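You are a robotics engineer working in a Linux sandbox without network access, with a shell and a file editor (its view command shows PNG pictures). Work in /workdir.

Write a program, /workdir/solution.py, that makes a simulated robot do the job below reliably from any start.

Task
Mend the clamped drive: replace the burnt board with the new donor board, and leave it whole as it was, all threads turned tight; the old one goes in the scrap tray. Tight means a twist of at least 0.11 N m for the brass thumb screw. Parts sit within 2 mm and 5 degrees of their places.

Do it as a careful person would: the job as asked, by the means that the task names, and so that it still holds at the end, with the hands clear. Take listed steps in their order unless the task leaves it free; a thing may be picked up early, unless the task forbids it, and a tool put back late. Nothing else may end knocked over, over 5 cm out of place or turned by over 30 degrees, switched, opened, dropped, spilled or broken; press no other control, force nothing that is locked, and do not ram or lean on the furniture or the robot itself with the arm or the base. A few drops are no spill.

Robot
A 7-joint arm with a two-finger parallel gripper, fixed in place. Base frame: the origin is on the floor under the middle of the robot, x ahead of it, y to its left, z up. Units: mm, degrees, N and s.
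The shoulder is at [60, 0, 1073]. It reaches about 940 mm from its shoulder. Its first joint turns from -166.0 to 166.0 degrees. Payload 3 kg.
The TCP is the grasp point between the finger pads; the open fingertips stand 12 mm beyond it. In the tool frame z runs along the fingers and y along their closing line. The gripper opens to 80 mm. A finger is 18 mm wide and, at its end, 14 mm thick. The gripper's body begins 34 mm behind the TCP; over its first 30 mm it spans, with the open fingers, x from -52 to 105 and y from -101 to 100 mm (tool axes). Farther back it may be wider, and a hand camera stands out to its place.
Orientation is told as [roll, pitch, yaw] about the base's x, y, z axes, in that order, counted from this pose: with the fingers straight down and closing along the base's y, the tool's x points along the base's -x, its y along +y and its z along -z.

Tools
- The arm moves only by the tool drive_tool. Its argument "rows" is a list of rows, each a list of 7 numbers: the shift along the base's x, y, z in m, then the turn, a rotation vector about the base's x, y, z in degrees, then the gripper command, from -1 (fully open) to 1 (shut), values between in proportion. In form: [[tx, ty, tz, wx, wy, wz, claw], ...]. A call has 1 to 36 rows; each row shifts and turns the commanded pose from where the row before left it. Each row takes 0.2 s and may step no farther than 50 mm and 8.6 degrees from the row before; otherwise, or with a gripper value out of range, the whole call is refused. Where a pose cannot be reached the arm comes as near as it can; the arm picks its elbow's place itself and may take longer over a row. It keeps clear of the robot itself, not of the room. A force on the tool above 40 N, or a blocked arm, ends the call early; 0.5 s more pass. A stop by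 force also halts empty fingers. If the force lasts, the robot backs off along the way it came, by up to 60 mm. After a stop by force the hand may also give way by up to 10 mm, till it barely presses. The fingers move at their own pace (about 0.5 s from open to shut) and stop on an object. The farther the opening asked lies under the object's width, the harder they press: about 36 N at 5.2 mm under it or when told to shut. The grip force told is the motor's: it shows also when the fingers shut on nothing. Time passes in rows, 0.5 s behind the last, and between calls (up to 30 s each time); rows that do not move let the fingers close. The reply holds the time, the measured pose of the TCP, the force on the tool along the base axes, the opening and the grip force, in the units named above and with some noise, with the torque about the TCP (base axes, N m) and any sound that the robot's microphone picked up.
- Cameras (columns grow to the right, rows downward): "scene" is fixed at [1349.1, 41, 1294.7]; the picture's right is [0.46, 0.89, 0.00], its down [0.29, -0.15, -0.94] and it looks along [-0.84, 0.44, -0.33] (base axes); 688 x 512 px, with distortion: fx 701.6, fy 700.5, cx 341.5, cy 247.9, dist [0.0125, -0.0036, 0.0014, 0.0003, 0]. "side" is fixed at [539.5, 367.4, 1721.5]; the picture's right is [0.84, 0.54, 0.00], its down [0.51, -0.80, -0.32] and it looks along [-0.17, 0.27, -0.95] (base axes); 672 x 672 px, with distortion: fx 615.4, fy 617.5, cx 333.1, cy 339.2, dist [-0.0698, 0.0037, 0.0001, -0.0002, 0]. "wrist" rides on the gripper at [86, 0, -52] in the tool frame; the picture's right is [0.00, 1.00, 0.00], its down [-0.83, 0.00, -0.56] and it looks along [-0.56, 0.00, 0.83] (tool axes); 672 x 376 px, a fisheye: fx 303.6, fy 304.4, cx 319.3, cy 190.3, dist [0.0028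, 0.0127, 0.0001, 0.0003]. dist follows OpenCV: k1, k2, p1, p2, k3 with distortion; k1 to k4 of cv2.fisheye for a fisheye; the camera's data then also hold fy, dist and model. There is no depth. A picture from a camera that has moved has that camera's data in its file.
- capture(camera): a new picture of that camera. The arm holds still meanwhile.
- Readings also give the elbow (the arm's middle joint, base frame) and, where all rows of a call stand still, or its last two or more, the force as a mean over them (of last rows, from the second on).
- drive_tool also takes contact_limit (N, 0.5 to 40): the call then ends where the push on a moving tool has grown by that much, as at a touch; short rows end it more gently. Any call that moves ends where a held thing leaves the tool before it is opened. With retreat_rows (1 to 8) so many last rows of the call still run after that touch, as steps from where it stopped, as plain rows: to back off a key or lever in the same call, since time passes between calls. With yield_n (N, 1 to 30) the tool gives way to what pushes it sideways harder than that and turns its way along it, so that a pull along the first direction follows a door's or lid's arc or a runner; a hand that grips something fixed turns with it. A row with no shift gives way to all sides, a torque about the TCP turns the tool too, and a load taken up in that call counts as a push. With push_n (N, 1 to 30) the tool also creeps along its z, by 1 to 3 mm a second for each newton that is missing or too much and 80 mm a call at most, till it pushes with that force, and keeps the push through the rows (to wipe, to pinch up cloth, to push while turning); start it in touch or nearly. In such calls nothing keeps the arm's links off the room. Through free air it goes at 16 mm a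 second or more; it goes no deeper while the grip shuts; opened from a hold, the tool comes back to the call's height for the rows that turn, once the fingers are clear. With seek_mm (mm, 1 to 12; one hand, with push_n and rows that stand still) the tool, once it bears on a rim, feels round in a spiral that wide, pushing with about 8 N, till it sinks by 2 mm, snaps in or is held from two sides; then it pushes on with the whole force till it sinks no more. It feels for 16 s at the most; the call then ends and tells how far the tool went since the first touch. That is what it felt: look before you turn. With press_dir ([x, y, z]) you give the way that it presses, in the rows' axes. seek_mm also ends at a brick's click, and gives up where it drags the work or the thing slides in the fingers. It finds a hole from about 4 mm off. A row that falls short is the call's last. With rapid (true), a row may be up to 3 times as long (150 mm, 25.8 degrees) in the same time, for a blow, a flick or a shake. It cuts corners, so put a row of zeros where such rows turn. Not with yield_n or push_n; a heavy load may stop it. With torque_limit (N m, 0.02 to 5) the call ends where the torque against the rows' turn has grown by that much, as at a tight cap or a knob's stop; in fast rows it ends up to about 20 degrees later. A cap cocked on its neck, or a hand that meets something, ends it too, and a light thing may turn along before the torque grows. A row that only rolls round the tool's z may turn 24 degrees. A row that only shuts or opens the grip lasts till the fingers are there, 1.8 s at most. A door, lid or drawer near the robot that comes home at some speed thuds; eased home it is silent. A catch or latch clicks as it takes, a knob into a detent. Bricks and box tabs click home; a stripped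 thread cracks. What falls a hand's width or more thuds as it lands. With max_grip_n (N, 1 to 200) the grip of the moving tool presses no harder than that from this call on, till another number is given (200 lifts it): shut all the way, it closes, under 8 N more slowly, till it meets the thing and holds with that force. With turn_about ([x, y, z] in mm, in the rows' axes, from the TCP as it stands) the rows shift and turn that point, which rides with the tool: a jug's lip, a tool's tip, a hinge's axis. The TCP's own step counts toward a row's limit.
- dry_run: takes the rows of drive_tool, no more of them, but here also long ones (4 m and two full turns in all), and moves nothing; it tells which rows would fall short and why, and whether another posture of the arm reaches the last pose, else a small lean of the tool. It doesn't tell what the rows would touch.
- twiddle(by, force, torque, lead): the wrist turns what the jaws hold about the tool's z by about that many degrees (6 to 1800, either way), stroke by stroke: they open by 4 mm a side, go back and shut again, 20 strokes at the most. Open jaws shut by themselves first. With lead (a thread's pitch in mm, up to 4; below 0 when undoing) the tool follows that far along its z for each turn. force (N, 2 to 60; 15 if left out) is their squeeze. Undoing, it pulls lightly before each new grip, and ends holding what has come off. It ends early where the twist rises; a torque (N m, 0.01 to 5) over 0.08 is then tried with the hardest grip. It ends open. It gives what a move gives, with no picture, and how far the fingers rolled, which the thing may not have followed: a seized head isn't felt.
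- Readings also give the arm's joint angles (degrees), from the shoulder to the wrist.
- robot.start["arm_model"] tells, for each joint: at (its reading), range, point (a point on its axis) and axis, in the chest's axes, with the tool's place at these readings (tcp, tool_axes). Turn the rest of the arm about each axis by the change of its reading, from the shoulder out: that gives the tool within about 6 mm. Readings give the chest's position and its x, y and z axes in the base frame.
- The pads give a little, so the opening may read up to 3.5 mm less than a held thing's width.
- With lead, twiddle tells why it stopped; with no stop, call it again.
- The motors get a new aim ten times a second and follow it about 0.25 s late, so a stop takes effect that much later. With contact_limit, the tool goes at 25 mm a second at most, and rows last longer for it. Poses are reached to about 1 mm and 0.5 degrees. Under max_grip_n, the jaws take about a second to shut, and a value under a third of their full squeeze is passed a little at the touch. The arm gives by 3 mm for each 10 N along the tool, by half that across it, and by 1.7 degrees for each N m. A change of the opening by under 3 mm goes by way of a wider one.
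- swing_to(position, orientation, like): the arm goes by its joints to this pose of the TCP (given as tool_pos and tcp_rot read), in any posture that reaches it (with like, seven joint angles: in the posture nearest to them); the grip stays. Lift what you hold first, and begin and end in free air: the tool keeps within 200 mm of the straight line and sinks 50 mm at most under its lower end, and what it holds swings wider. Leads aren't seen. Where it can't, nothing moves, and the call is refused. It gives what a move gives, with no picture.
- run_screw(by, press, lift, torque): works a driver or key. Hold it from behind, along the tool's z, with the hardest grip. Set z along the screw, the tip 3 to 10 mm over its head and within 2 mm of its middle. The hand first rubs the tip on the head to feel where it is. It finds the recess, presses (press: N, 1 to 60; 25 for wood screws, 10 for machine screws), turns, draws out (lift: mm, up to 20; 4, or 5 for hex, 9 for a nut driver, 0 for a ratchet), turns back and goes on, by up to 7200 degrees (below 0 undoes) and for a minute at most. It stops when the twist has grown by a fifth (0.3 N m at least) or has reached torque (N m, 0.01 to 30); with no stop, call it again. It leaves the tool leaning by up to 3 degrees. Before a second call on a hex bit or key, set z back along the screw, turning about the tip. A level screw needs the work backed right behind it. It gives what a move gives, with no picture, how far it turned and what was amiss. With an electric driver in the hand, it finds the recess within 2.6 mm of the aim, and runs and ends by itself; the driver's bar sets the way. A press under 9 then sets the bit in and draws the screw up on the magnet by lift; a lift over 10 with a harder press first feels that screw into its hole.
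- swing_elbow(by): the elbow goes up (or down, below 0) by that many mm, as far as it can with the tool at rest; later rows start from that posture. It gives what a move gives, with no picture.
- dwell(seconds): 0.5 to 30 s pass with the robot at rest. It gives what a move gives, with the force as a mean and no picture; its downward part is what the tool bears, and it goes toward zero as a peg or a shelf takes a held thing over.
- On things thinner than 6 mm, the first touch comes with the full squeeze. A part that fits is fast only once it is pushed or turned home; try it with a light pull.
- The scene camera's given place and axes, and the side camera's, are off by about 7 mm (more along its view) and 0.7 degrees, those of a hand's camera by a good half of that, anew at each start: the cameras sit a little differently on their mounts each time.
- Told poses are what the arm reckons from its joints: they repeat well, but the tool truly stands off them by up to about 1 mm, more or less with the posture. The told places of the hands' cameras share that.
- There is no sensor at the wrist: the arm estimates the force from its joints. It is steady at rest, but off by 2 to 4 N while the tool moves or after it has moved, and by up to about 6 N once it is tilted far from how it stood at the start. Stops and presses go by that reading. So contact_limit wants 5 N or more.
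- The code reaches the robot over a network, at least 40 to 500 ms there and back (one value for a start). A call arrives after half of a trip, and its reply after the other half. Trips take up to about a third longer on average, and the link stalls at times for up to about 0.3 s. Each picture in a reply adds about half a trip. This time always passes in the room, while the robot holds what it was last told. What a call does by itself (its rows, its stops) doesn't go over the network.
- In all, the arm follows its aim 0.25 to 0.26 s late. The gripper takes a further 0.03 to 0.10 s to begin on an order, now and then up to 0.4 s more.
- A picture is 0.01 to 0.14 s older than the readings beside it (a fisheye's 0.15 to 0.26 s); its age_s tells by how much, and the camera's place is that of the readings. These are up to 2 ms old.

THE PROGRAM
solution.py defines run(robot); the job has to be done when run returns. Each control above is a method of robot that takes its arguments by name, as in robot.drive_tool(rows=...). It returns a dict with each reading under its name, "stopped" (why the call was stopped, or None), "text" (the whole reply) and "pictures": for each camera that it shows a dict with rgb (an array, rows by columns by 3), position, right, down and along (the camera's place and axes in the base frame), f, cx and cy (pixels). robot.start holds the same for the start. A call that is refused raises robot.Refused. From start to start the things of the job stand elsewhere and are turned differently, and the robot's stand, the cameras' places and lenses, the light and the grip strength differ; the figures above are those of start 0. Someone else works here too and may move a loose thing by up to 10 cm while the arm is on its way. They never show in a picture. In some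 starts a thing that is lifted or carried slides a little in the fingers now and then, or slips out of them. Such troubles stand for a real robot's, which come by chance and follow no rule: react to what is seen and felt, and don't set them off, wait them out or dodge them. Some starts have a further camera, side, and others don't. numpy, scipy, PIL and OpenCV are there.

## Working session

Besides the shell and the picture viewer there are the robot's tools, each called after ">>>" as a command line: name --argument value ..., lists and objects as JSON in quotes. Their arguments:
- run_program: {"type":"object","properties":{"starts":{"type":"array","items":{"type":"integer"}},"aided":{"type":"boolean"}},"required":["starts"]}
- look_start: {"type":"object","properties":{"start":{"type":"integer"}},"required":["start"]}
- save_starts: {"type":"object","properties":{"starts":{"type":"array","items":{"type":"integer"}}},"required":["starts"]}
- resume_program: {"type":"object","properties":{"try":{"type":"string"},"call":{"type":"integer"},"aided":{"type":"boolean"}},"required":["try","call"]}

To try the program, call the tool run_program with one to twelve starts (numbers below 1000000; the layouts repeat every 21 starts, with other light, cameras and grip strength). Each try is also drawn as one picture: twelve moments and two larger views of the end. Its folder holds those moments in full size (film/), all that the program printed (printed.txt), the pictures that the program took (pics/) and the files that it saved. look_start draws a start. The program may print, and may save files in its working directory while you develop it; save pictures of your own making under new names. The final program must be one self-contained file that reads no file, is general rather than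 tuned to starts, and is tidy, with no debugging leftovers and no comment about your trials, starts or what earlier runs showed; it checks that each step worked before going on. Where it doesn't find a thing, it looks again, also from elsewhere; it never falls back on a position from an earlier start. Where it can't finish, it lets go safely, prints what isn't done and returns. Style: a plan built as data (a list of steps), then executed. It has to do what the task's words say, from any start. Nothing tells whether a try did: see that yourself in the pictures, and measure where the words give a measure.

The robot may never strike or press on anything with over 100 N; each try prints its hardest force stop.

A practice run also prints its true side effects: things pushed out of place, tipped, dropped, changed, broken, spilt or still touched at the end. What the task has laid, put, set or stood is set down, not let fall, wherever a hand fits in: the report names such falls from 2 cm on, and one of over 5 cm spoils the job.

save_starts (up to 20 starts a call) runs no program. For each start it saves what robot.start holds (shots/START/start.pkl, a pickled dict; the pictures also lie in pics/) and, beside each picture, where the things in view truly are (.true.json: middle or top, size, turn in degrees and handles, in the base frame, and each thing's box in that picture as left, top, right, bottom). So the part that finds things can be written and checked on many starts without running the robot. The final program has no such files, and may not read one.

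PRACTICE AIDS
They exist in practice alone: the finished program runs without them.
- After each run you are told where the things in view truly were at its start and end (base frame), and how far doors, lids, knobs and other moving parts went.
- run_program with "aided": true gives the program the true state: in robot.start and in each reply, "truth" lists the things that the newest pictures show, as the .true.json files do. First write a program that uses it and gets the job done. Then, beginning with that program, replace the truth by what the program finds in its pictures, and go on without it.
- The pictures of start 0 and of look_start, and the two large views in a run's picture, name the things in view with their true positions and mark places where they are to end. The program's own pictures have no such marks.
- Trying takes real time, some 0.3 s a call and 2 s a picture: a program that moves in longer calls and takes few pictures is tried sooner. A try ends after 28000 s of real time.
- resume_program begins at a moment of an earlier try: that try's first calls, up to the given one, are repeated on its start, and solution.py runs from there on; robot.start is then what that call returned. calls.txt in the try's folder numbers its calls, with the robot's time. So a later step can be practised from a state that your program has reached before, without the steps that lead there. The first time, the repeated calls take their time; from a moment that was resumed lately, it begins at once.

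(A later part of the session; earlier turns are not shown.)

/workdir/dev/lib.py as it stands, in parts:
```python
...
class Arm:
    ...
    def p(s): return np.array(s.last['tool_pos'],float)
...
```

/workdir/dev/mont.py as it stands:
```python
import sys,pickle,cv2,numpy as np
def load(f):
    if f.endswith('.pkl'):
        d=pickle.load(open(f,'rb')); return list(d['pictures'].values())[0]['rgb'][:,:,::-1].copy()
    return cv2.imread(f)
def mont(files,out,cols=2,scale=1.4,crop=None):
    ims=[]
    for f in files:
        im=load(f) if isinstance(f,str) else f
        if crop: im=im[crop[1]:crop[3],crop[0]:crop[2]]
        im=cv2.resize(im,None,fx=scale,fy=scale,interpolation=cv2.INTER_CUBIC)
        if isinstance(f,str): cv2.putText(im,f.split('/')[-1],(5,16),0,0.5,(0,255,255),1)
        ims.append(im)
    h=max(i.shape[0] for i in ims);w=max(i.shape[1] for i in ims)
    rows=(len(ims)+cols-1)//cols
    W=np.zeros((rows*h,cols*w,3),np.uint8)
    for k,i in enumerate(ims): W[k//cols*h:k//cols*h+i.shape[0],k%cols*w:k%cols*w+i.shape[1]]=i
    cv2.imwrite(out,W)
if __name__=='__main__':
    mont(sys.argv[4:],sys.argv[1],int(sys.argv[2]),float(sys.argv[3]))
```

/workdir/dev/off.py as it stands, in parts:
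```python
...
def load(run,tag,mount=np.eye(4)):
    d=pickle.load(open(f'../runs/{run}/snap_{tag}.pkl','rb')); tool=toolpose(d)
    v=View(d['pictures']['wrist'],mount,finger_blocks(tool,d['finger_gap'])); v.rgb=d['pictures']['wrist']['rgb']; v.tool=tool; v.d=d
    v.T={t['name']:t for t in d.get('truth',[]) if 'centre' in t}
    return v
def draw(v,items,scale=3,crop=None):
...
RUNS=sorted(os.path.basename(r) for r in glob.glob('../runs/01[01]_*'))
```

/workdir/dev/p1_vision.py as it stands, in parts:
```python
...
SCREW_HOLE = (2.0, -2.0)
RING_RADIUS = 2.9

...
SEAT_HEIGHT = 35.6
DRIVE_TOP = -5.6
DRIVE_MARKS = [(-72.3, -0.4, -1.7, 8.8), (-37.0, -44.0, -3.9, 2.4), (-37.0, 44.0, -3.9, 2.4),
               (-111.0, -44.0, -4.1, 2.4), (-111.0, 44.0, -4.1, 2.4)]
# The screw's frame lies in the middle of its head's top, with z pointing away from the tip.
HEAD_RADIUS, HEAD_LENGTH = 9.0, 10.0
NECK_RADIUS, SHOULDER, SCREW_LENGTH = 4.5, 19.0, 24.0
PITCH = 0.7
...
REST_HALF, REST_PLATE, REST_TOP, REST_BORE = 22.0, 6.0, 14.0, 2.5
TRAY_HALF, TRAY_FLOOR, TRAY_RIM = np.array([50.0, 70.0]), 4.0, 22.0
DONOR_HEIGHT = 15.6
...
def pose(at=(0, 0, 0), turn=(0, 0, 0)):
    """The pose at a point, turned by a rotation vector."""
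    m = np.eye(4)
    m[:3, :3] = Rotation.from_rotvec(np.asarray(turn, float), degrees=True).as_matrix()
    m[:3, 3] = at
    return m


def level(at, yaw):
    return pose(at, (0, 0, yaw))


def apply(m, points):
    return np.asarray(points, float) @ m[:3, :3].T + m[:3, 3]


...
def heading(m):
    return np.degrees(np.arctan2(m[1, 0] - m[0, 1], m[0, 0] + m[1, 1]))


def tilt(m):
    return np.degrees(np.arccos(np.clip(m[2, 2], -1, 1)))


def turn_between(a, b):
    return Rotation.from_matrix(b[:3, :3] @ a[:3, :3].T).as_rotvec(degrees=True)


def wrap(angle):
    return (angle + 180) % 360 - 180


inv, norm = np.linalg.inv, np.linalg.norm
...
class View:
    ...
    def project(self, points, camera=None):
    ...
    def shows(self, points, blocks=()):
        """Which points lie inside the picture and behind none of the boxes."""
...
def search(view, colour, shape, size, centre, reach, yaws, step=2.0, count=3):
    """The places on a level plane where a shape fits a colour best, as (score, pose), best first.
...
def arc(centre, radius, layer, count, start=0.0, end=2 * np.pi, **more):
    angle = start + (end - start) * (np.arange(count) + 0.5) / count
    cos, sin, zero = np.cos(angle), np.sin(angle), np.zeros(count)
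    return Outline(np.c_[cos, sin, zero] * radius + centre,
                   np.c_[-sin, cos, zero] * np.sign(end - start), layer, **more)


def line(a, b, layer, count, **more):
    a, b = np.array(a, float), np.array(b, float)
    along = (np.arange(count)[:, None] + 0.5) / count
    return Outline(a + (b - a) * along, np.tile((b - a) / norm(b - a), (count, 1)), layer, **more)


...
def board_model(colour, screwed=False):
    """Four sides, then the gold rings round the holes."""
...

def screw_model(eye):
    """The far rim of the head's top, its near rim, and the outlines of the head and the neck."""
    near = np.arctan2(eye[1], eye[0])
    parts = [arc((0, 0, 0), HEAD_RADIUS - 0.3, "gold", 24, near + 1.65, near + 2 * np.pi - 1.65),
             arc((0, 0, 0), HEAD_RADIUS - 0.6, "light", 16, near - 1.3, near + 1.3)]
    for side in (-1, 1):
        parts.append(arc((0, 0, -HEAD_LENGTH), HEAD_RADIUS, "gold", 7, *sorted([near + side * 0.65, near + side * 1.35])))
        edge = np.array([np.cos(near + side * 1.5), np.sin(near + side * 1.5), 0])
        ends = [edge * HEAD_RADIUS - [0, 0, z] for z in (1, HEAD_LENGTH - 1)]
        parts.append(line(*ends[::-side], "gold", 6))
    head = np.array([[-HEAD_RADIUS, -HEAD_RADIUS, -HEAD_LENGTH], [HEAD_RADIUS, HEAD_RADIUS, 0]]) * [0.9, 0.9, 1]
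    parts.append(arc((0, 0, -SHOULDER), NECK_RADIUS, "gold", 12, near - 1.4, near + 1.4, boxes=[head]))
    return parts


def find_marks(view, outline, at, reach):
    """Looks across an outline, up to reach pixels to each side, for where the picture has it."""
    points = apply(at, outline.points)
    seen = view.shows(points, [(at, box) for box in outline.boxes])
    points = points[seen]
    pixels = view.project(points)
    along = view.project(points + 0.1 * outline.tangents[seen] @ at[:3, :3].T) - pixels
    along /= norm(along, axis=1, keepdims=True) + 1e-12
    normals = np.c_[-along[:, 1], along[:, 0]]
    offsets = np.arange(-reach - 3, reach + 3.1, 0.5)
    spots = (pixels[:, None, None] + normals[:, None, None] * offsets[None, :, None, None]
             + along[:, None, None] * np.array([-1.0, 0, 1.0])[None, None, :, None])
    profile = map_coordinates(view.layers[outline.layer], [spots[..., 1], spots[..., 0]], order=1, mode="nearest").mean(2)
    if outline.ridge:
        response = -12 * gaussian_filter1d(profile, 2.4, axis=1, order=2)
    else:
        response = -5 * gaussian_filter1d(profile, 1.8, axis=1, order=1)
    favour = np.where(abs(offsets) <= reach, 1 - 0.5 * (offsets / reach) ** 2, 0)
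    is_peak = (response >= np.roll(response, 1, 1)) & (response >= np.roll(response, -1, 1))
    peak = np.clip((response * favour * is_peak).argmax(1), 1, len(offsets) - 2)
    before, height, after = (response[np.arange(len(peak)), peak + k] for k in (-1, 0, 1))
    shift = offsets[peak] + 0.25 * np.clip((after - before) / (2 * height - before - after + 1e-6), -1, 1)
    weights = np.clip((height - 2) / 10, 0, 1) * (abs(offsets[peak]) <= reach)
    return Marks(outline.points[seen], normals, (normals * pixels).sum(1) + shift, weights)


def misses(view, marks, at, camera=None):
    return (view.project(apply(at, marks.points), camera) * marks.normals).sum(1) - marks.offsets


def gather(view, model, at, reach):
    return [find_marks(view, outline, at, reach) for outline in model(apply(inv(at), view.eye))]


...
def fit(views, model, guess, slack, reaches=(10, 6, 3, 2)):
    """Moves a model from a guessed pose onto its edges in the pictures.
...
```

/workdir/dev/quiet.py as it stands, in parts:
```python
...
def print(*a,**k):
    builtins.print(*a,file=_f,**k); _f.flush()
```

```bash
cd /workdir/dev; sed -i 's/RING_RADIUS = 2.9/RING_RADIUS = 2.72/; s/-1.7, 8.8)/-1.7, 9.0)/' p1_vision.py; python t6.py 2>/dev/null | tail -4; cat > t7.py <<'E'
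from off import *
C=pickle.load(open('calib.pkl','rb'))
ims=[]
for r in RUNS[:int(sys.argv[2])]:
    mount,at,off=C[r]
    for t in sys.argv[1].split(','):
        v=load(r,t,mount); S=v.T.get('brass thumb screw')
        if S is None: continue
        g=pose(np.array(S['centre'])+off+[0,0,11.8])
        held=v.d['finger_gap']<20
        if held: v.blocks=[]
        f=fit([v],screw_model,g,[3,3,3,4,4,0] if held else [3,3,0.1,0,0,0],reaches=(6,4,3,2))
        print(r,t,f.pose[:3,3]-g[:3,3],turn_between(g,f.pose),S['tilt'],f.shares,np.array([np.median(misses(v,m,f.pose)) if len(m.points) else np.nan for m in gather(v,screw_model,f.pose,3)]))
        ims.append(draw(v,[(screw_model,f.pose)],5,(80,80)))
mont(ims[:20],'../pics/m.png',5,1)
E
python t7.py c4,s2,s3,r1,r2 4
```

```text
[[-0.36 -0.28 -0.13  0.18  0.15  0.17 -0.17  0.22 -0.14  0.03 -0.14]
 [ 0.15 -0.09 -0.09 -0.04  0.19  0.39 -0.07  0.19 -0.08   nan  0.19]
 [-0.04  0.03 -0.16 -0.09  0.1   0.02 -0.13  0.07 -0.05 -0.24 -0.05]
 [-0.47 -0.46  0.01 -0.16 -0.25  0.11 -0.11  0.33   nan -0.17 -0.  ]]
010_start1 c4 [ 0.2  -0.46 -0.03] [-0. -0. -0.] 0 [1.   0.56 1.   0.83 0.57 1.   0.83] [ 0.28 -0.19  0.3   0.6   0.58  0.02  0.48]
010_start1 s2 [ 0.31  1.85 -0.76] [-0.59  0.19  0.  ] 0 [1.   0.75 0.86 0.67 1.   0.17 1.  ] [-0.04 -0.06  0.4  -0.02  0.16  1.81 -0.27]
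010_start1 s3 [ 0.8   1.49 -0.72] [-0.96  0.48  0.  ] 0 [1.   0.75 1.   0.67 1.   0.33 1.  ] [-0.04 -0.01  0.46  0.63  0.22  1.95 -0.3 ]
010_start1 r1 [ 0.42 -0.57 -0.02] [-0. -0.  0.] 0 [1.   0.75 1.   1.   1.   1.   0.8 ] [ 0.42  0.21  0.17 -0.07  0.12  0.31  0.82]
010_start1 r2 [ 0.54 -0.15 -0.03] [-0. -0.  0.] 0 [1.   0.75 1.   1.   1.   1.   1.  ] [ 0.53  0.45  0.2  -0.08  0.15 -0.08  0.19]
010_start2 c4 [ 0.1  -0.49 -0.05] [-0. -0. -0.] 0 [1.   0.69 1.   0.67 1.   1.   0.5 ] [ 0.9   0.37  0.25  0.57  0.54 -0.16  0.73]
010_start2 s2 [ 0.05  1.66 -0.59] [-1.12  0.1  -0.  ] 1 [1.   1.   0.86 0.33 1.   0.17 1.  ] [-0.03  0.02  0.17 -1.28  0.28 -1.7  -0.23]
010_start2 s3 [ 0.1   1.19 -0.86] [-1.85 -0.07 -0.  ] 1 [1.   1.   0.86 0.17 0.86 0.33 1.  ] [-0.   -0.01  0.39  0.38  0.25 -0.24 -0.34]
010_start2 r1 [ 0.18  0.31 -0.02] [-0.  0. -0.] 0 [1.   0.94 1.   1.   1.   0.83 0.4 ] [ 0.43  0.39 -0.06  0.13  0.01  0.07  1.64]
010_start2 r2 [ 0.01  0.37 -0.04] [-0. -0.  0.] 0 [1.   0.88 1.   1.   1.   1.   1.  ] [ 0.65  0.5   0.19 -0.4  -0.04 -0.09  0.05]
010_start3 c4 [ 0.13 -0.62 -0.03] [-0.  0. -0.] 0 [1.   0.75 1.   0.17 1.   0.83 0.25] [ 0.41  0.33  0.52  2.12  0.71 -0.08  0.02]
010_start3 s2 [-0.3   1.88 -0.81] [ 0.54 -0.21 -0.  ] 1 [1.   0.75 1.   0.33 1.   0.5  1.  ] [ 0.03 -0.02  0.08  1.77  0.14  1.29 -0.07]
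010_start3 s3 [-0.53  1.42 -0.78] [0.24 0.54 0.  ] 1 [1.   0.75 1.   0.   1.   0.33 1.  ] [-0.02 -0.03  0.16  1.79  0.16  1.19 -0.3 ]
010_start3 r1 [ 0.08 -0.12 -0.02] [-0. -0. -0.] 0 [1.   0.88 1.   1.   1.   1.   0.8 ] [0.49 0.22 0.07 0.23 0.17 0.19 0.99]
010_start3 r2 [-0.05 -0.15 -0.03] [-0.  0. -0.] 0 [1.   0.75 1.   1.   1.   1.   1.  ] [ 0.41  0.5   0.23  0.14  0.04 -0.    0.08]
010_start4 c4 [ 0.16 -0.36 -0.04] [-0. -0. -0.] 0 [1.   0.62 1.   0.67 1.   1.   0.92] [ 0.44  0.08  0.52  1.08  0.44 -0.    0.39]
010_start4 s2 [-0.4   1.48 -1.23] [-0.65 -0.02 -0.  ] 0 [1.   0.75 1.   0.5  0.57 0.17 1.  ] [ 0.09  0.01  0.37  0.74  0.86  2.61 -0.41]
010_start4 s3 [-0.6   1.06 -1.26] [-1.01 -0.42 -0.  ] 0 [1.   0.81 1.   0.67 0.86 0.   1.  ] [ 0.07 -0.03  0.34  0.81  0.75  2.31 -0.42]
010_start4 r1 [-0.14 -0.77 -0.03] [0. 0. 0.] 0 [1.   0.81 1.   1.   1.   0.67 0.7 ] [ 0.5   0.2   0.32 -0.25  0.31  0.37  0.87]
010_start4 r2 [-0.11 -0.45 -0.04] [-0. -0. -0.] 0 [1.   0.75 1.   1.   1.   1.   1.  ] [ 0.58  0.43  0.22 -0.16  0.27 -0.18  0.07]
```

View /workdir/pics/m.png

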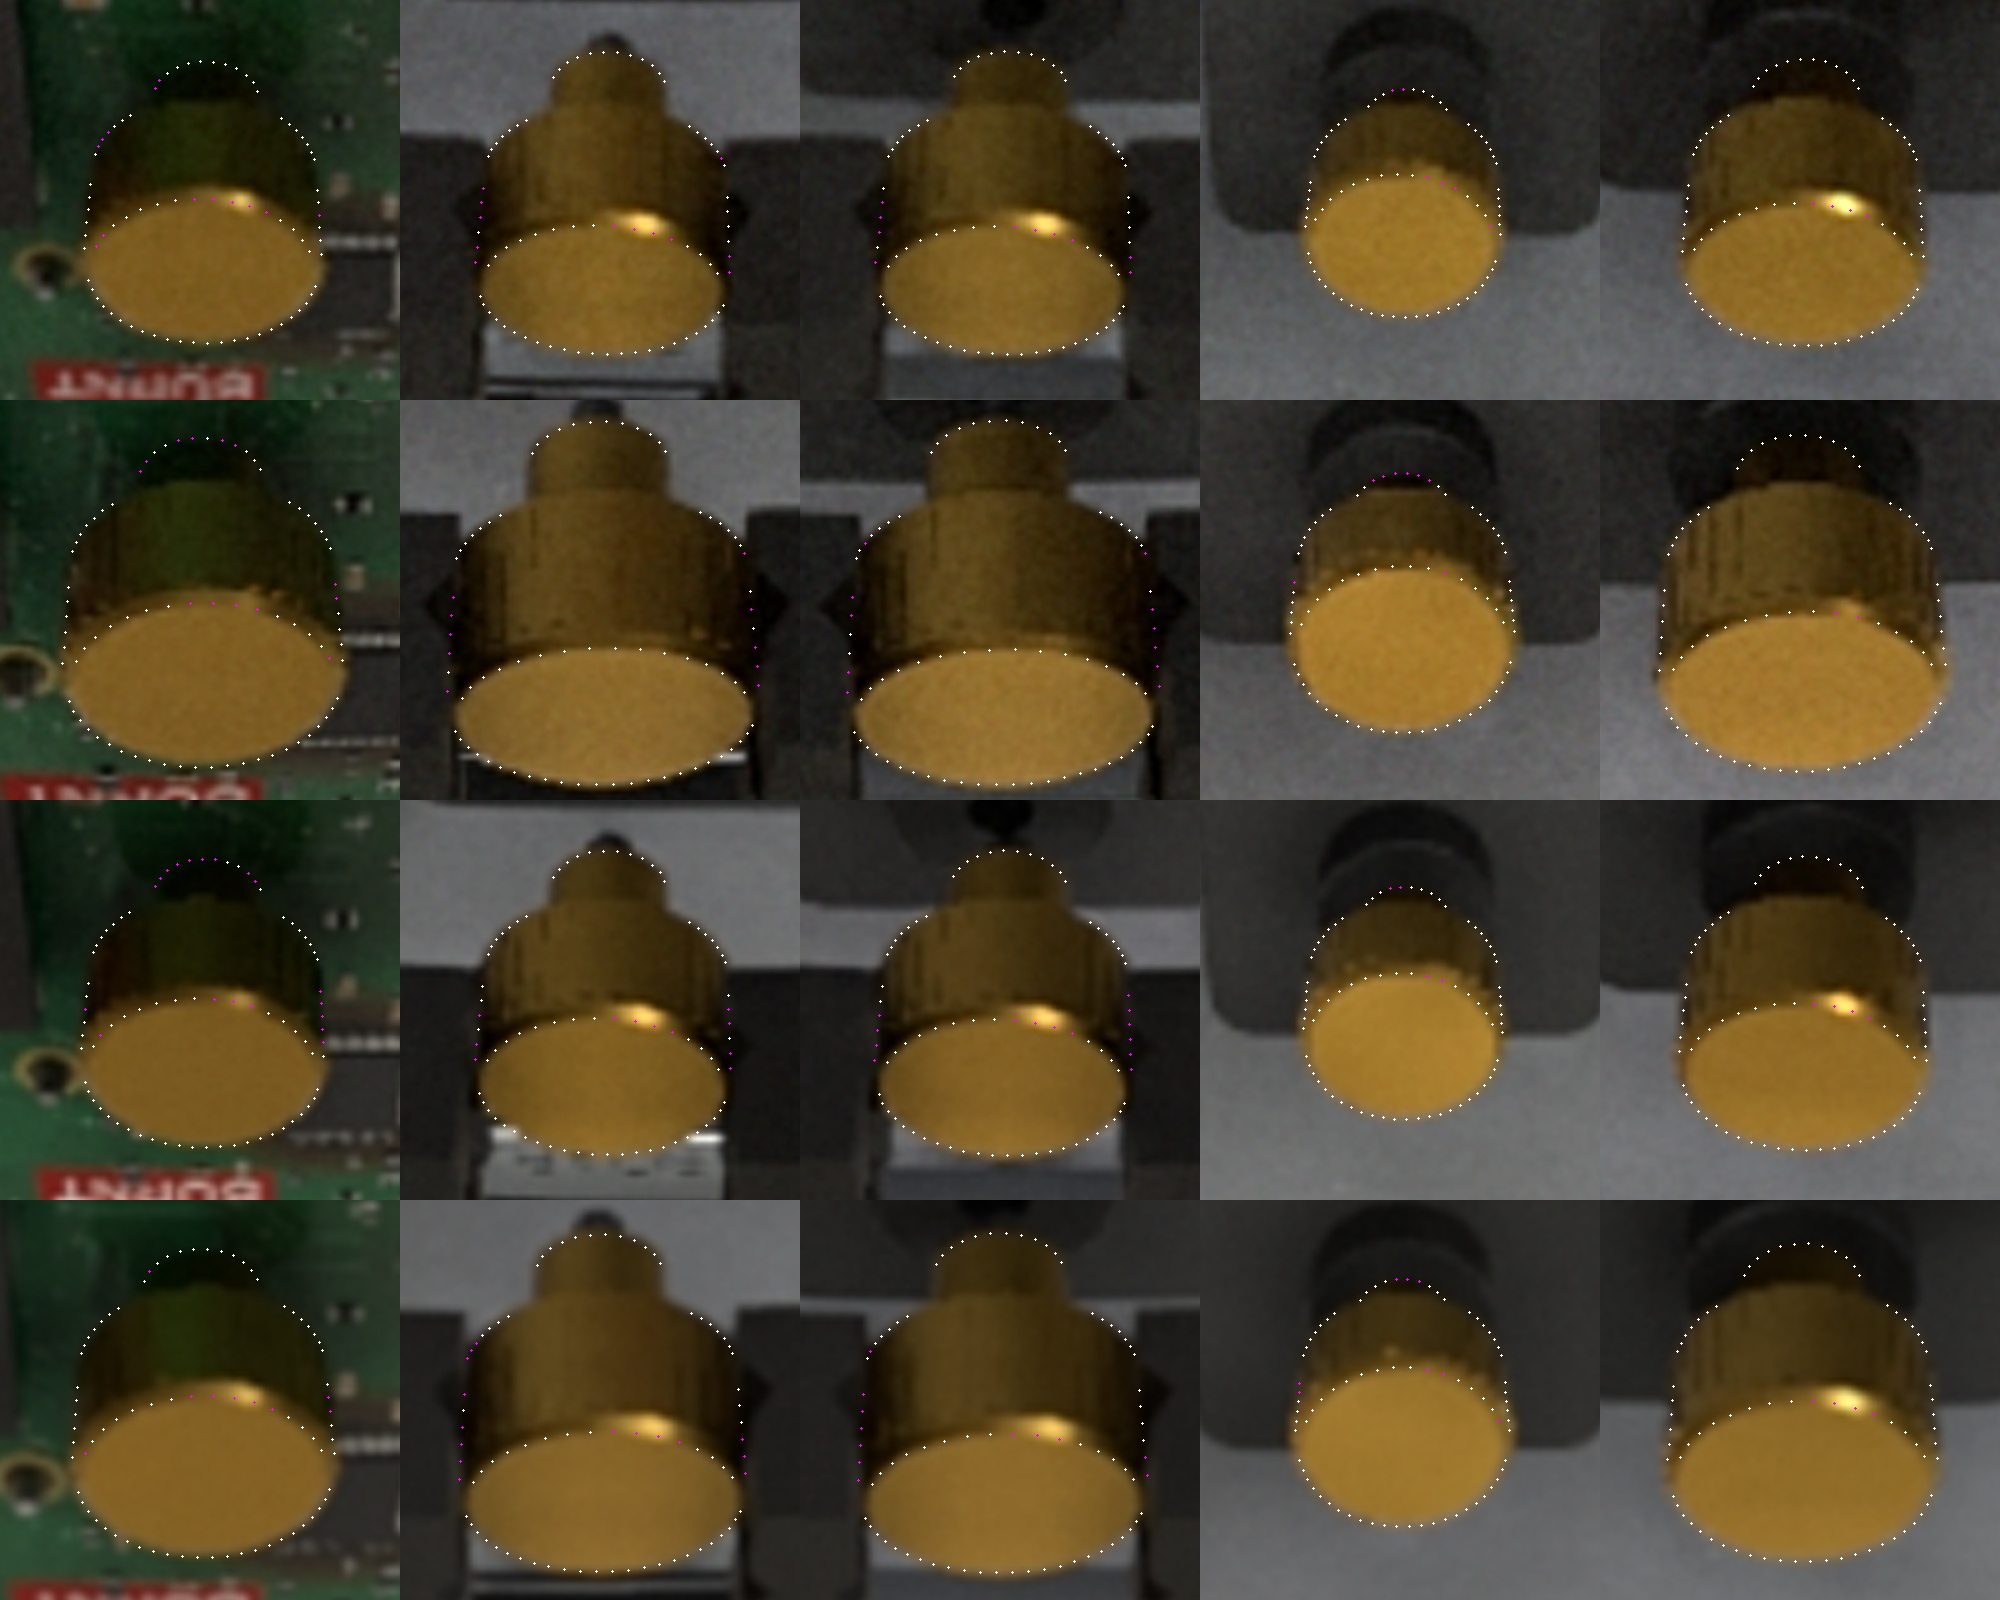

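```bash
cd /workdir/dev; cat > t8.py <<'E'
from off import *
C=pickle.load(open('calib.pkl','rb'))
def model_for(P):
    Rf,Rn,Rl,HL,NR,SH,ZF=P
    def m(eye):
        near = np.arctan2(eye[1], eye[0])
        head = np.array([[-7.5, -7.5, -HL], [7.5, 7.5, 0]])
        return [arc((0, 0, 0), Rf, "gold", 24, near + 1.55, near + 2 * np.pi - 1.55),
             arc((0, 0, 0), Rn, "light", 16, near - 1.4, near + 1.4),
             arc((0, 0, -HL), Rl, "gold", 7, near-1.25,near-0.6),
             arc((0, 0, -HL), Rl, "gold", 7, near+0.6,near+1.25),
             arc((0, 0, -SH), NR, "gold", 16, near - 1.4, near + 1.4, boxes=[head])]
    return m
P=np.array([8.6,8.3,8.9,10,4.5,19,0])
data=[]
for r in RUNS:
    mount,at,off=C[r]
    for t in ('c1','c2','c3','c4','s2','s3','r1','r2','s4'):
        v=load(r,t,mount); S=v.T.get('brass thumb screw')
        if S is None or S['tilt']>1: continue
        held=v.d['finger_gap']<20
        if held: v.blocks=[]
        g=pose(np.array(S['centre'])+off+[0,0,12])
        if t[0]=='c': g=at@pose((2,-2,19))
        if t in('r1','r2','s4'): g[2,3]=785+off[2]
        sl=[.4,.4,.4,.7,.7,0] if held else ([.1,.1,.05,0,0,0] if t[0]=='c' else [.6,.6,.2,0,0,0])
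        data.append((r,t,v,g,sl))
for it in range(6):
    A=[];b=[];D={}
    for r,t,v,g,sl in data:
        f=fit([v],model_for(P),g,sl,reaches=(4,2))
        D.setdefault(t,[]).append(np.r_[f.pose[:3,3]-g[:3,3],turn_between(g,f.pose)])
        eye=apply(inv(f.pose),v.eye); outs=model_for(P)(eye)
        for k,o in enumerate(outs):
            if t[0]=='c' and k>1: continue
            if t in('r1','r2','s4') and k>3: continue
            seen=v.shows(apply(f.pose,o.points),[(f.pose,bx) for bx in o.boxes]); m=find_marks(v,o,f.pose,2)
            if not len(m.points): continue
            e=misses(v,m,f.pose); J=[]
            for j in range(6):
                Q=P.copy(); Q[j]+=0.01; o2=model_for(Q)(eye)[k]
                J.append((misses(v,m._replace(points=o2.points[seen]),f.pose)-e)*100)
            w=m.weights/np.sqrt(1+(e/0.6)**2); A.append(np.array(J).T*w[:,None]); b.append(e*w)
    A=np.vstack(A+[np.eye(6)*3]); b=np.concatenate(b+[np.zeros(6)]); P[:6]-=1.5*np.linalg.lstsq(A,b,rcond=None)[0]; print(P)
for t in D: print(t,np.mean(D[t],0),np.std(D[t],0))
for t0 in ('s2','s3'):
  E=[]
  for r,t,v,g,sl in data:
    if t==t0:
        f=fit([v],model_for(P),g,[3,3,3,5,5,0],reaches=(4,3,2)); E.append(np.r_[f.pose[:3,3]-g[:3,3],turn_between(g,f.pose),apply(f.pose,[0,0,-24])-apply(g,[0,0,-24])])
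  print(np.array(E)); print(np.mean(E,0),np.std(E,0))
E
python t8.py
```

```text
[ 8.49  8.33  8.88  9.87  4.24 19.33  0.  ]
[ 8.46  8.34  8.9   9.86  4.27 19.32  0.  ]
[ 8.45  8.35  8.91  9.87  4.27 19.33  0.  ]
[ 8.44  8.36  8.92  9.88  4.27 19.35  0.  ]
[ 8.43  8.37  8.92  9.89  4.27 19.36  0.  ]
[ 8.42  8.38  8.92  9.89  4.27 19.37  0.  ]
c1 [ 0.01 -0.04 -0.   -0.   -0.    0.  ] [0.03 0.05 0.01 0.   0.   0.  ]
c2 [ 0.   -0.03 -0.   -0.   -0.   -0.  ] [0.02 0.03 0.   0.   0.   0.  ]
c3 [ 0.06 -0.02 -0.01 -0.   -0.    0.  ] [0.02 0.03 0.   0.   0.   0.  ]
c4 [ 0.05 -0.06 -0.02 -0.   -0.   -0.  ] [0.03 0.03 0.01 0.   0.   0.  ]
s2 [ 0.1   0.23 -0.13 -0.02  0.09  0.  ] [0.35 0.2  0.26 0.36 0.2  0.  ]
s3 [-0.01  0.03 -0.25 -0.3   0.06  0.  ] [0.41 0.2  0.3  0.4  0.17 0.  ]
r1 [ 0.07 -0.23 -0.02  0.   -0.   -0.  ] [0.31 0.37 0.04 0.   0.   0.  ]
r2 [ 0.12 -0.17 -0.05 -0.   -0.   -0.  ] [0.23 0.37 0.05 0.   0.   0.  ]
s4 [ 0.07 -0.2  -0.02  0.   -0.   -0.  ] [0.23 0.3  0.03 0.   0.   0.  ]
[[ 0.33  0.88 -0.22 -0.2   0.11  0.    0.29  0.8  -0.22]
 [ 0.07  0.92 -0.3  -0.66  0.11  0.    0.02  0.65 -0.29]
 [-0.37  0.68 -0.09  0.96 -0.18 -0.   -0.29  1.08 -0.08]
 [-0.39  0.42 -0.65 -0.36  0.07  0.   -0.42  0.27 -0.65]
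 [-0.35  1.51 -0.22 -0.81 -0.12  0.   -0.3   1.18 -0.22]
 [ 0.52  0.66 -0.58 -0.8  -0.13  0.    0.57  0.33 -0.58]
 [ 0.32  0.09 -0.24 -0.9   0.45  0.    0.13 -0.29 -0.23]
 [ 0.28  0.55 -0.46  0.5   1.14  0.   -0.2   0.75 -0.45]
 [ 0.75  0.52 -0.41  0.74  0.04  0.    0.74  0.83 -0.41]
 [ 0.45  0.84 -1.18  0.05  0.31 -0.    0.32  0.85 -1.18]
 [-0.09  1.36 -1.18  0.4   0.64  0.   -0.36  1.52 -1.18]
 [-0.18  0.03  0.05  0.01 -0.16  0.   -0.11  0.04  0.05]]
[ 0.11  0.71 -0.46 -0.09  0.19  0.    0.03  0.67 -0.45] [0.37 0.42 0.37 0.61 0.38 0.   0.36 0.49 0.37]
[[ 0.79  0.48 -0.16 -0.53  0.43  0.    0.61  0.26 -0.16]
 [ 0.12  0.51 -0.59 -1.35  0.01  0.    0.12 -0.05 -0.59]
 [-0.58  0.27 -0.08  0.7   0.51  0.   -0.8   0.56 -0.08]
 [-0.59  0.17 -0.79 -0.63 -0.43 -0.   -0.41 -0.1  -0.79]
 [-0.11  0.2  -0.53 -0.75  0.41  0.   -0.28 -0.11 -0.53]
 [ 0.45  0.19 -0.8  -1.22  0.02 -0.    0.45 -0.32 -0.8 ]
 [-0.17  0.27 -0.89 -0.74 -0.2   0.   -0.08 -0.04 -0.89]
 [-0.16 -0.01 -0.7  -1.34 -0.01  0.   -0.15 -0.57 -0.69]
 [ 0.62  0.85 -0.05  0.15  0.64  0.    0.35  0.91 -0.05]
 [-0.08  0.4  -0.13  0.35 -0.18  0.   -0.    0.55 -0.13]
 [-0.44 -0.04 -0.62 -0.15 -0.1   0.   -0.4  -0.11 -0.62]
 [ 0.49  1.02 -0.79 -0.64  0.51  0.    0.28  0.75 -0.79]
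 [-0.37  0.13  0.22 -0.46 -0.07  0.   -0.34 -0.06  0.22]]
[-0.    0.34 -0.46 -0.51  0.12  0.   -0.05  0.13 -0.45] [0.44 0.3  0.35 0.61 0.33 0.   0.39 0.42 0.35]
```

```bash
cd /workdir/dev; python - <<'E'
s=open('p1_vision.py').read()
a=s.index("def screw_model"); b=s.index("def find_marks")
s=s[:a]+'''def screw_model(eye):
    """The far and the near rim of the head's top, the head's lower edge, and the shoulder."""
    near = np.arctan2(eye[1], eye[0])
    head = np.array([[-7.5, -7.5, -HEAD_LENGTH], [7.5, 7.5, 0]])
    return [arc((0, 0, 0), FACE_RADIUS, "gold", 24, near + 1.55, near + 2 * np.pi - 1.55),
            arc((0, 0, 0), FACE_RADIUS, "light", 16, near - 1.4, near + 1.4),
            arc((0, 0, -HEAD_LENGTH), HEAD_RADIUS, "gold", 7, near - 1.25, near - 0.6),
            arc((0, 0, -HEAD_LENGTH), HEAD_RADIUS, "gold", 7, near + 0.6, near + 1.25),
            arc((0, 0, -SHOULDER), NECK_RADIUS, "gold", 16, near - 1.4, near + 1.4, boxes=[head])]


'''+s[b:]
s=s.replace("HEAD_RADIUS, HEAD_LENGTH = 9.0, 10.0","FACE_RADIUS, HEAD_RADIUS, HEAD_LENGTH = 8.37, 8.9, 9.9").replace("4.5, 19.0, 24.0","4.25, 19.3, 24.0")
open('p1_vision.py','w').write(s)
E
cat > t9.py <<'E'
from off import *
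C=pickle.load(open('calib.pkl','rb'))
ims=[]
def ortho(v,at,half=(40,60),res=0.2):
    x,y=np.meshgrid(np.arange(-half[0],half[0],res),np.arange(half[1],-half[1],-res))
    px=v.project(apply(at,np.dstack([x,y,0*x]))).astype(np.float32)
    im=np.clip(cv2.remap(v.layers['rgb'],px[...,0],px[...,1],cv2.INTER_CUBIC)[:,:,::-1]*1.3,0,255).astype(np.uint8).copy()
    for k in range(-half[0],half[0],10): cv2.line(im,(int((k+half[0])/res),0),(int((k+half[0])/res),im.shape[0]),(0,255,255) if k==0 else (90,90,90),1)
    for k in range(-half[1],half[1],10): cv2.line(im,(0,int((k+half[1])/res)),(im.shape[1],int((k+half[1])/res)),(0,255,255) if k==0 else (90,90,90),1)
    return im
if __name__=='__main__':
  r=RUNS[0]; mount,at,off=C[r]
  v=load(r,'c3',mount); ims.append(ortho(v,at))
  v=load(r,'d8',mount); ims.append(ortho(v,at))
  ims.append(ortho(v,at@pose((0,0,7))))
  v=load(r,'b4',mount); T=v.T['scrap tray']; ims.append(ortho(v,level(np.array(T['centre'])+off+[0,0,11],0),(70,90),0.3))
  v=load(r,'s2',mount); T=v.T['screw rest']; ims.append(ortho(v,level(np.array(T['centre'])+off+[0,0,7],0),(30,30),0.15))
  ims.append(ortho(v,level(np.array(T['centre'])+off+[0,0,-1],0),(30,30),0.15))
  v=load(r,'d1',mount); T=v.T['board rest']; ims.append(ortho(v,level(np.array(T['centre'])+off+[0,0,-1],T['yaw']),(70,90),0.3))
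  v=load(r,'d5',mount); ims.append(ortho(v,at@pose((0,0,-5.6)),(70,90),0.3))
  mont(ims,'../pics/m.png',4,1)
E
python t9.py
```

```text
(no output)
```

View /workdir/pics/m.png

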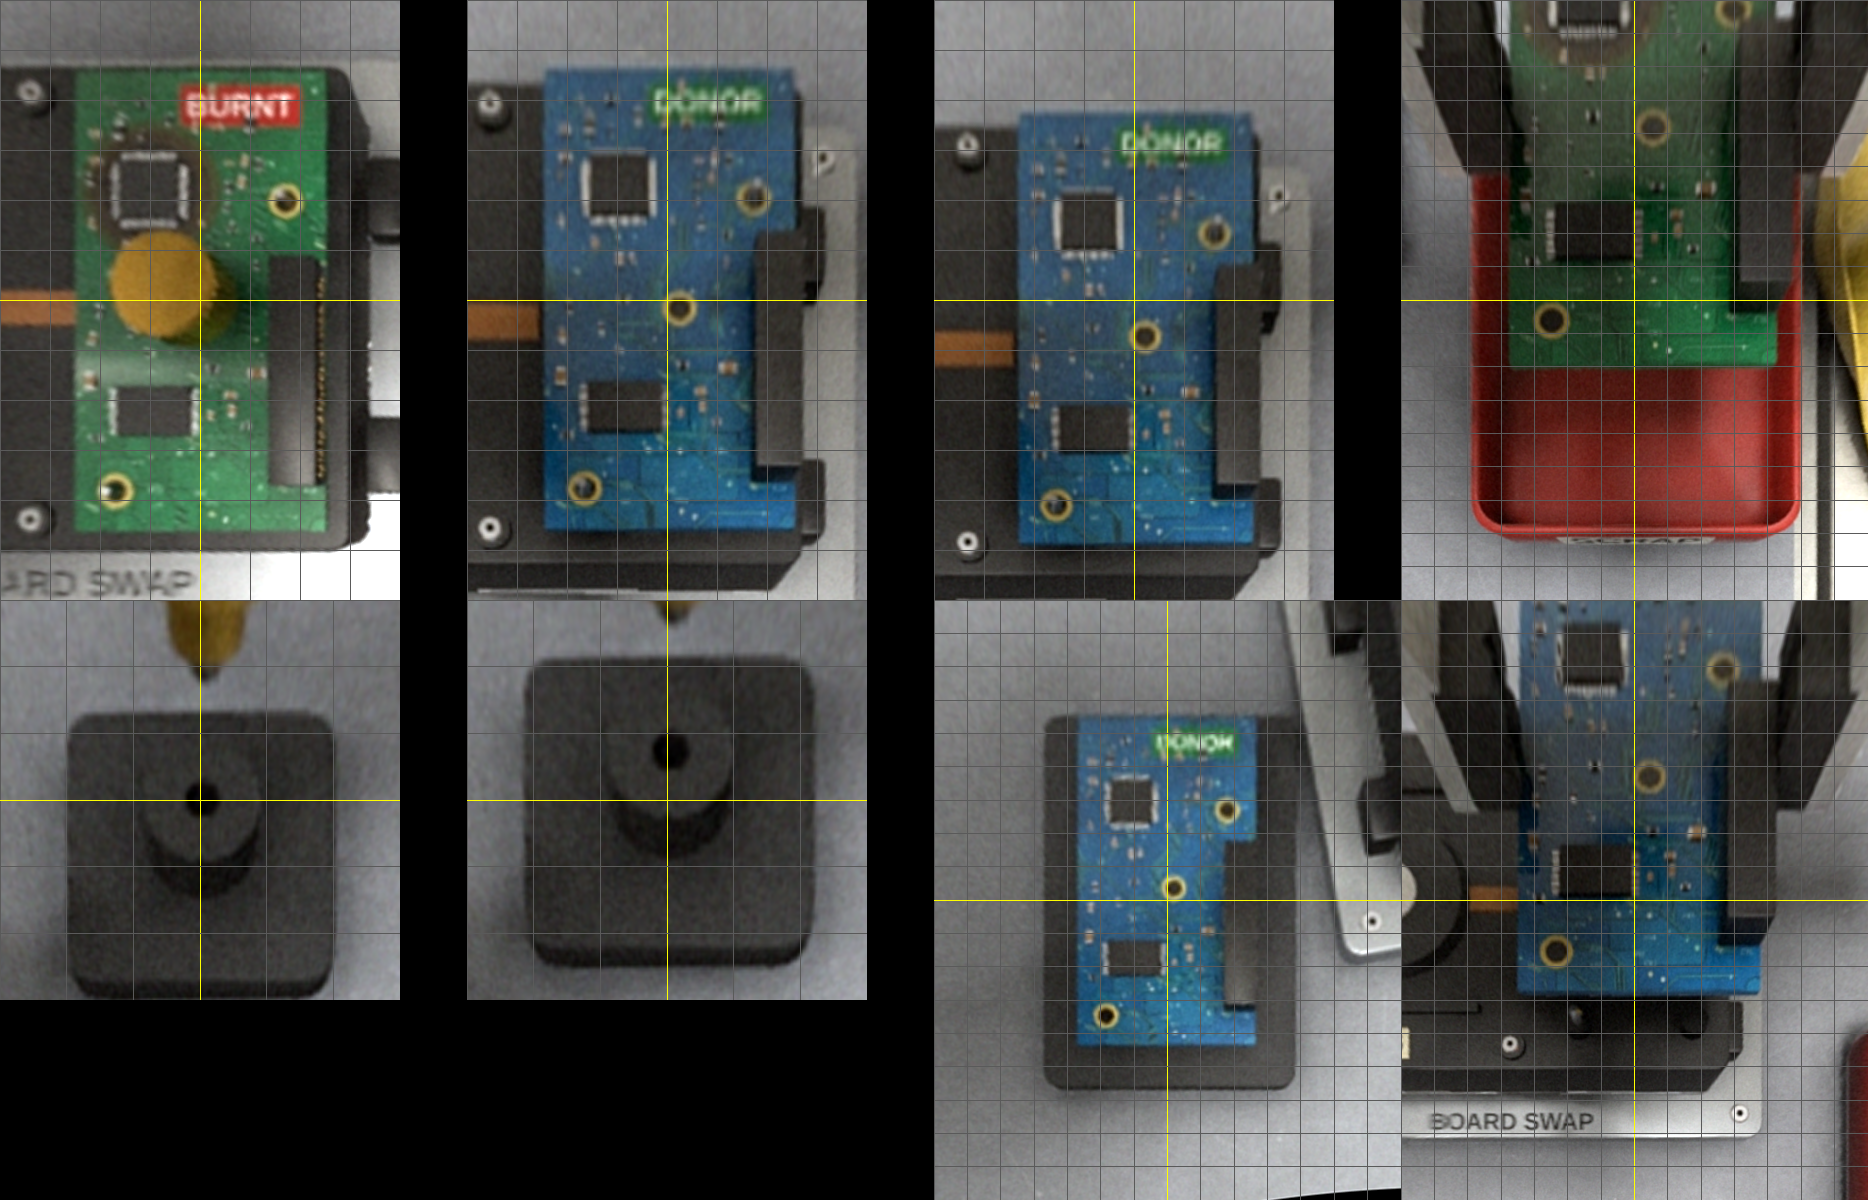

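```bash
cd /workdir/dev; cat > t10.py <<'E'
from off import *
C=pickle.load(open('calib.pkl','rb'))
def err(p,T,dz,off): return np.r_[p[:3,3]-T['centre']-off-[0,0,dz],wrap(heading(p)-T['yaw']),tilt(p)-T['tilt']]
E={}; ims=[]
def add(k,e,extra=()): E.setdefault(k,[]).append(np.r_[e,extra])
for r in RUNS:
    mount,at,off=C[r]; mat=at[2,3]-SEAT_HEIGHT
    v=load(r,'over',mount); c=at[:3,3]
    t0=time.time()
    f=search(v,'blue',board_shape,64,(c[0],c[1],mat+DONOR_HEIGHT),330,np.arange(0,360,10)); add('search donor',err(f[0][1],v.T['donor board'],-2.4,off),[f[0][0],f[1][0]]); D=f[0][1]
    f=search(v,'green',board_shape,64,(c[0],c[1],mat+SEAT_HEIGHT),330,np.arange(0,360,10)); add('search burnt',err(f[0][1],v.T['burnt board'],-2.4,off),[f[0][0],f[1][0]])
    f=search(v,'red',tray_shape,104,(c[0],c[1],mat+TRAY_RIM),330,np.arange(-90,90,6)); add('search tray',err(f[0][1],v.T['scrap tray'],11,off),[f[0][0],f[1][0]]); Tr=f[0][1]
    f=search(v,'dark',rest_shape,44,(c[0],c[1],mat+REST_PLATE),330,np.arange(-45,45,10)); add('search rest',err(f[0][1],v.T['screw rest'],-1,off),[f[0][0],f[1][0]]); Q=f[0][1]
    Tr[2,3]=mat; Q[2,3]=mat
    f=fit([v],tray_model,Tr,[6,6,0,0,0,6],(6,4,2)); add('tray over',err(f.pose,v.T['scrap tray'],-11,off),f.shares); Tr=f.pose
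    v=load(r,'b5',mount); f=fit([v],tray_model,Tr,[6,6,0,0,0,6]); add('tray b5',err(f.pose,v.T['scrap tray'],-11,off),f.shares)
    for t in ('s2','s3'):
        v=load(r,t,mount); f=fit([v],rest_model,Q,[6,6,0,0,0,6]); add('rest '+t,err(f.pose,v.T['screw rest'],-7,off),f.shares); Q=f.pose
        f=fit([v],bore_model,Q,[1,1,0,0,0,0],(3,2)); add('bore '+t,err(f.pose,v.T['screw rest'],-7,off),f.shares)
    for t in ('d1','d2','d3'):
        v=load(r,t,mount); f=fit([v],board_model('blue'),D,[6,6,1,1,1,6],(14,8,4,2) if t=='d1' else (4,3,2)); add('donor '+t,err(f.pose,v.T['donor board'],-2.4,off),f.shares); D=f.pose
    rel=inv(v.tool)@D
    for t in ('d4','d5','d6','d7'):
        v=load(r,t,mount); f=fit([v],board_model('blue'),v.tool@rel,[3,3,3,4,4,4]); add('donor '+t,err(f.pose,v.T['donor board'],-2.4,off),f.shares); rel=inv(v.tool)@f.pose
        if t=='d6': ims.append(draw(v,[(board_model('blue'),f.pose),(drive_model,at)],2,(330,250)))
        v.blocks.append((f.pose,np.array([[-25,-46,-2],[25,46,0]])))
        f=fit([v],drive_model,at,[1,1,0,0,0,0.3],(3,2)); add('drive '+t,np.r_[f.pose[:3,3]-at[:3,3],heading(f.pose)-heading(at),0],f.shares)
    v=load(r,'d8',mount); f=fit([v],board_model('blue'),at,[3,3,3,4,4,4]); add('donor d8',err(f.pose,v.T['donor board'],-2.4,off),f.shares)
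    f=fit([v],drive_model,at,[1,1,0,0,0,0.3],(3,2)); add('drive d8',np.r_[f.pose[:3,3]-at[:3,3],heading(f.pose)-heading(at),0],f.shares)
import warnings; warnings.simplefilter('ignore')
for k,e in E.items():
    e=np.array(e); print(k,'\n  med',np.nanmedian(e,0),'\n  min',np.nanmin(e,0),'\n  max',np.nanmax(e,0))
mont(ims[:6],'../pics/m.png',3,1)
E
python t10.py
```

```text
search donor 
  med [-1.    0.    0.    0.    0.    0.68  0.34] 
  min [-3.   -1.    0.   -5.    0.    0.6   0.31] 
  max [1.   3.   0.   3.   0.   0.73 0.47]
search burnt 
  med [ 0.   -2.    0.    0.    0.    0.58  0.46] 
  min [-2.   -4.    0.    0.    0.    0.57  0.46] 
  max [ 2.   -2.    0.    0.    0.    0.6   0.47]
search tray 
  med [-2.   -1.    0.    0.    0.    0.85  0.29] 
  min [-2.   -3.    0.    0.    0.    0.84  0.29] 
  max [0.   1.   0.   0.   0.   0.87 0.3 ]
search rest 
  med [1.   1.   0.   5.   0.   0.77 0.6 ] 
  min [-1.   -1.    0.   -5.    0.    0.7   0.57] 
  max [1.   1.   0.   5.   0.   0.84 0.61]
tray over 
  med [-1.22 -0.48  0.   -0.13  0.    1.    1.    0.8   1.  ] 
  min [-3.91 -2.83  0.   -1.31  0.    0.    1.    0.4   1.  ] 
  max [-0.82  0.77  0.    0.4   0.    1.    1.    1.    1.  ]
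tray b5 
  med [ 0.08 -0.26 -0.    0.04  0.    0.87  1.    0.99  1.  ] 
  min [-0.76 -0.63 -0.   -0.79  0.    0.14  0.82  0.03  1.  ] 
  max [ 0.66  0.03 -0.    0.53  0.    1.    1.    1.    1.  ]
rest s2 
  med [ 0.16  0.26 -0.   -0.07  0.    1.    0.45  1.    1.  ] 
  min [-0.12 -0.14 -0.   -0.99  0.    1.    0.    1.    1.  ] 
  max [ 0.51  0.59 -0.    0.62  0.    1.    1.    1.    1.  ]
bore s2 
  med [ 0.13 -0.01 -0.   -0.07  0.    1.  ] 
  min [-0.15 -0.63 -0.   -0.99  0.    1.  ] 
  max [ 0.49  0.29 -0.    0.62  0.    1.  ]
rest s3 
  med [ 0.11  0.32 -0.   -0.04  0.    1.    0.28  1.    1.  ] 
  min [ 0.01 -0.22 -0.   -0.98  0.    0.9   0.    1.    1.  ] 
  max [ 0.68  0.64 -0.    0.3   0.    1.    0.62  1.    1.  ]
bore s3 
  med [ 0.04 -0.12 -0.   -0.04  0.    0.95] 
  min [-0.1  -0.56 -0.   -0.98  0.    0.8 ] 
  max [ 0.62  0.45 -0.    0.3   0.    1.  ]
donor d1 
  med [ 0.19 -0.15  0.34 -0.07  0.2   1.    1.    1.    1.    1.    1.    1.  ] 
  min [-0.8  -0.51  0.03 -0.42  0.06  1.    1.    1.    1.    1.    0.69  1.  ] 
  max [0.54 0.34 0.86 0.52 0.35 1.   1.   1.   1.   1.   1.   1.  ]
donor d2 
  med [ 0.23 -0.15  0.23 -0.04  0.22  1.    1.    1.    1.    1.    1.    1.  ] 
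  min [-0.45 -0.56 -0.15 -0.42  0.01  1.    0.93  1.    1.    1.    0.69  1.  ] 
  max [0.47 0.15 0.45 0.54 0.62 1.   1.   1.   1.   1.   1.   1.  ]
donor d3 
  med [ 0.08 -0.21  0.22 -0.16  0.34  1.    1.    1.    1.    1.    1.    1.  ] 
  min [-0.44 -0.55 -0.44 -0.62  0.23  1.    0.86  0.89  0.79  0.88  1.    1.  ] 
  max [0.54 0.4  0.6  0.22 0.62 1.   1.   1.   1.   1.   1.   1.  ]
donor d4 
  med [ 0.12  0.01 -0.19 -0.29  0.36  1.    1.    1.    0.93  1.    1.    1.  ] 
  min [-0.24 -0.57 -0.73 -0.66  0.08  0.56  0.71  0.85  0.5   1.    1.    1.  ] 
  max [0.85 0.52 0.22 0.16 0.69 1.   1.   1.   1.   1.   1.   1.  ]
drive d4 
  med [-0.69 -0.51 -0.    0.06  0.    0.79  1.    0.75  0.83  0.83] 
  min [-1.67 -1.51 -0.   -0.08  0.    0.17  0.5   0.5   0.42  0.4 ] 
  max [ 0.3   0.27 -0.    0.13  0.    1.    1.    0.92  1.    1.  ]
donor d5 
  med [ 0.31 -0.06 -0.22 -0.05  0.26  1.    1.    1.    0.71  1.    1.    1.  ] 
  min [-0.31 -0.81 -0.86 -0.63 -0.68  0.78  0.93  0.81  0.21  1.    1.    1.  ] 
  max [0.66 0.36 0.27 0.18 0.65 1.   1.   1.   1.   1.   1.   1.  ]
drive d5 
  med [-0.12 -0.19 -0.   -0.04  0.    1.    0.96   nan  1.    1.  ] 
  min [-0.46 -0.48 -0.   -0.14  0.    1.    0.67   nan  0.92  1.  ] 
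  max [0.47 0.1  0.   0.01 0.   1.   1.    nan 1.   1.  ]
donor d6 
  med [ 0.22 -0.13 -0.16  0.09  0.35  1.    1.    1.    0.75  1.    1.    1.  ] 
  min [-0.25 -0.52 -0.73 -0.63 -0.76  0.75  0.93  0.81  0.43  0.88  1.    1.  ] 
  max [0.72 0.39 0.44 0.26 0.84 1.   1.   1.   1.   1.   1.   1.  ]
drive d6 
  med [ 0.11 -0.37 -0.   -0.05  0.    1.    0.79   nan  0.92  1.  ] 
  min [-0.39 -0.64 -0.   -0.1   0.    1.    0.5    nan  0.83  0.75] 
  max [ 0.63  0.16 -0.    0.03  0.    1.    1.     nan  1.    1.  ]
donor d7 
  med [ 0.14 -0.22  0.2   0.13  0.21  1.    1.    1.    0.96  1.    0.89  1.  ] 
  min [-0.32 -0.78 -0.73 -0.57 -0.82  0.88  0.79  0.81  0.36  0.56  0.78  1.  ] 
  max [0.4  0.32 0.54 0.35 0.51 1.   1.   1.   1.   1.   1.   1.  ]
drive d7 
  med [ 0.29 -0.45 -0.   -0.01  0.    1.    0.71   nan  0.83  0.83] 
  min [-0.1  -0.85 -0.   -0.09  0.    1.    0.5    nan  0.67  0.57] 
  max [ 0.5  -0.11 -0.    0.07  0.    1.    0.92   nan  1.    1.  ]
donor d8 
  med [0.07 0.02 0.12 0.15 0.22 1.   1.   0.93 1.   1.   1.   1.  ] 
  min [-0.66 -1.02 -8.32 -4.17  0.09  0.09  0.5   0.26  0.57  0.    0.25  0.  ] 
  max [19.05  0.64  0.43  0.35  1.05  1.    1.    1.    1.    1.    1.    1.  ]
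drive d8 
  med [ 0.05 -0.3  -0.   -0.07  0.    1.    1.    1.    1.    1.  ] 
  min [-0.5  -0.52 -0.   -0.1   0.    1.    0.83  0.25  1.    1.  ] 
  max [0.24 0.15 0.   0.01 0.   1.   1.   1.   1.   1.  ]
```

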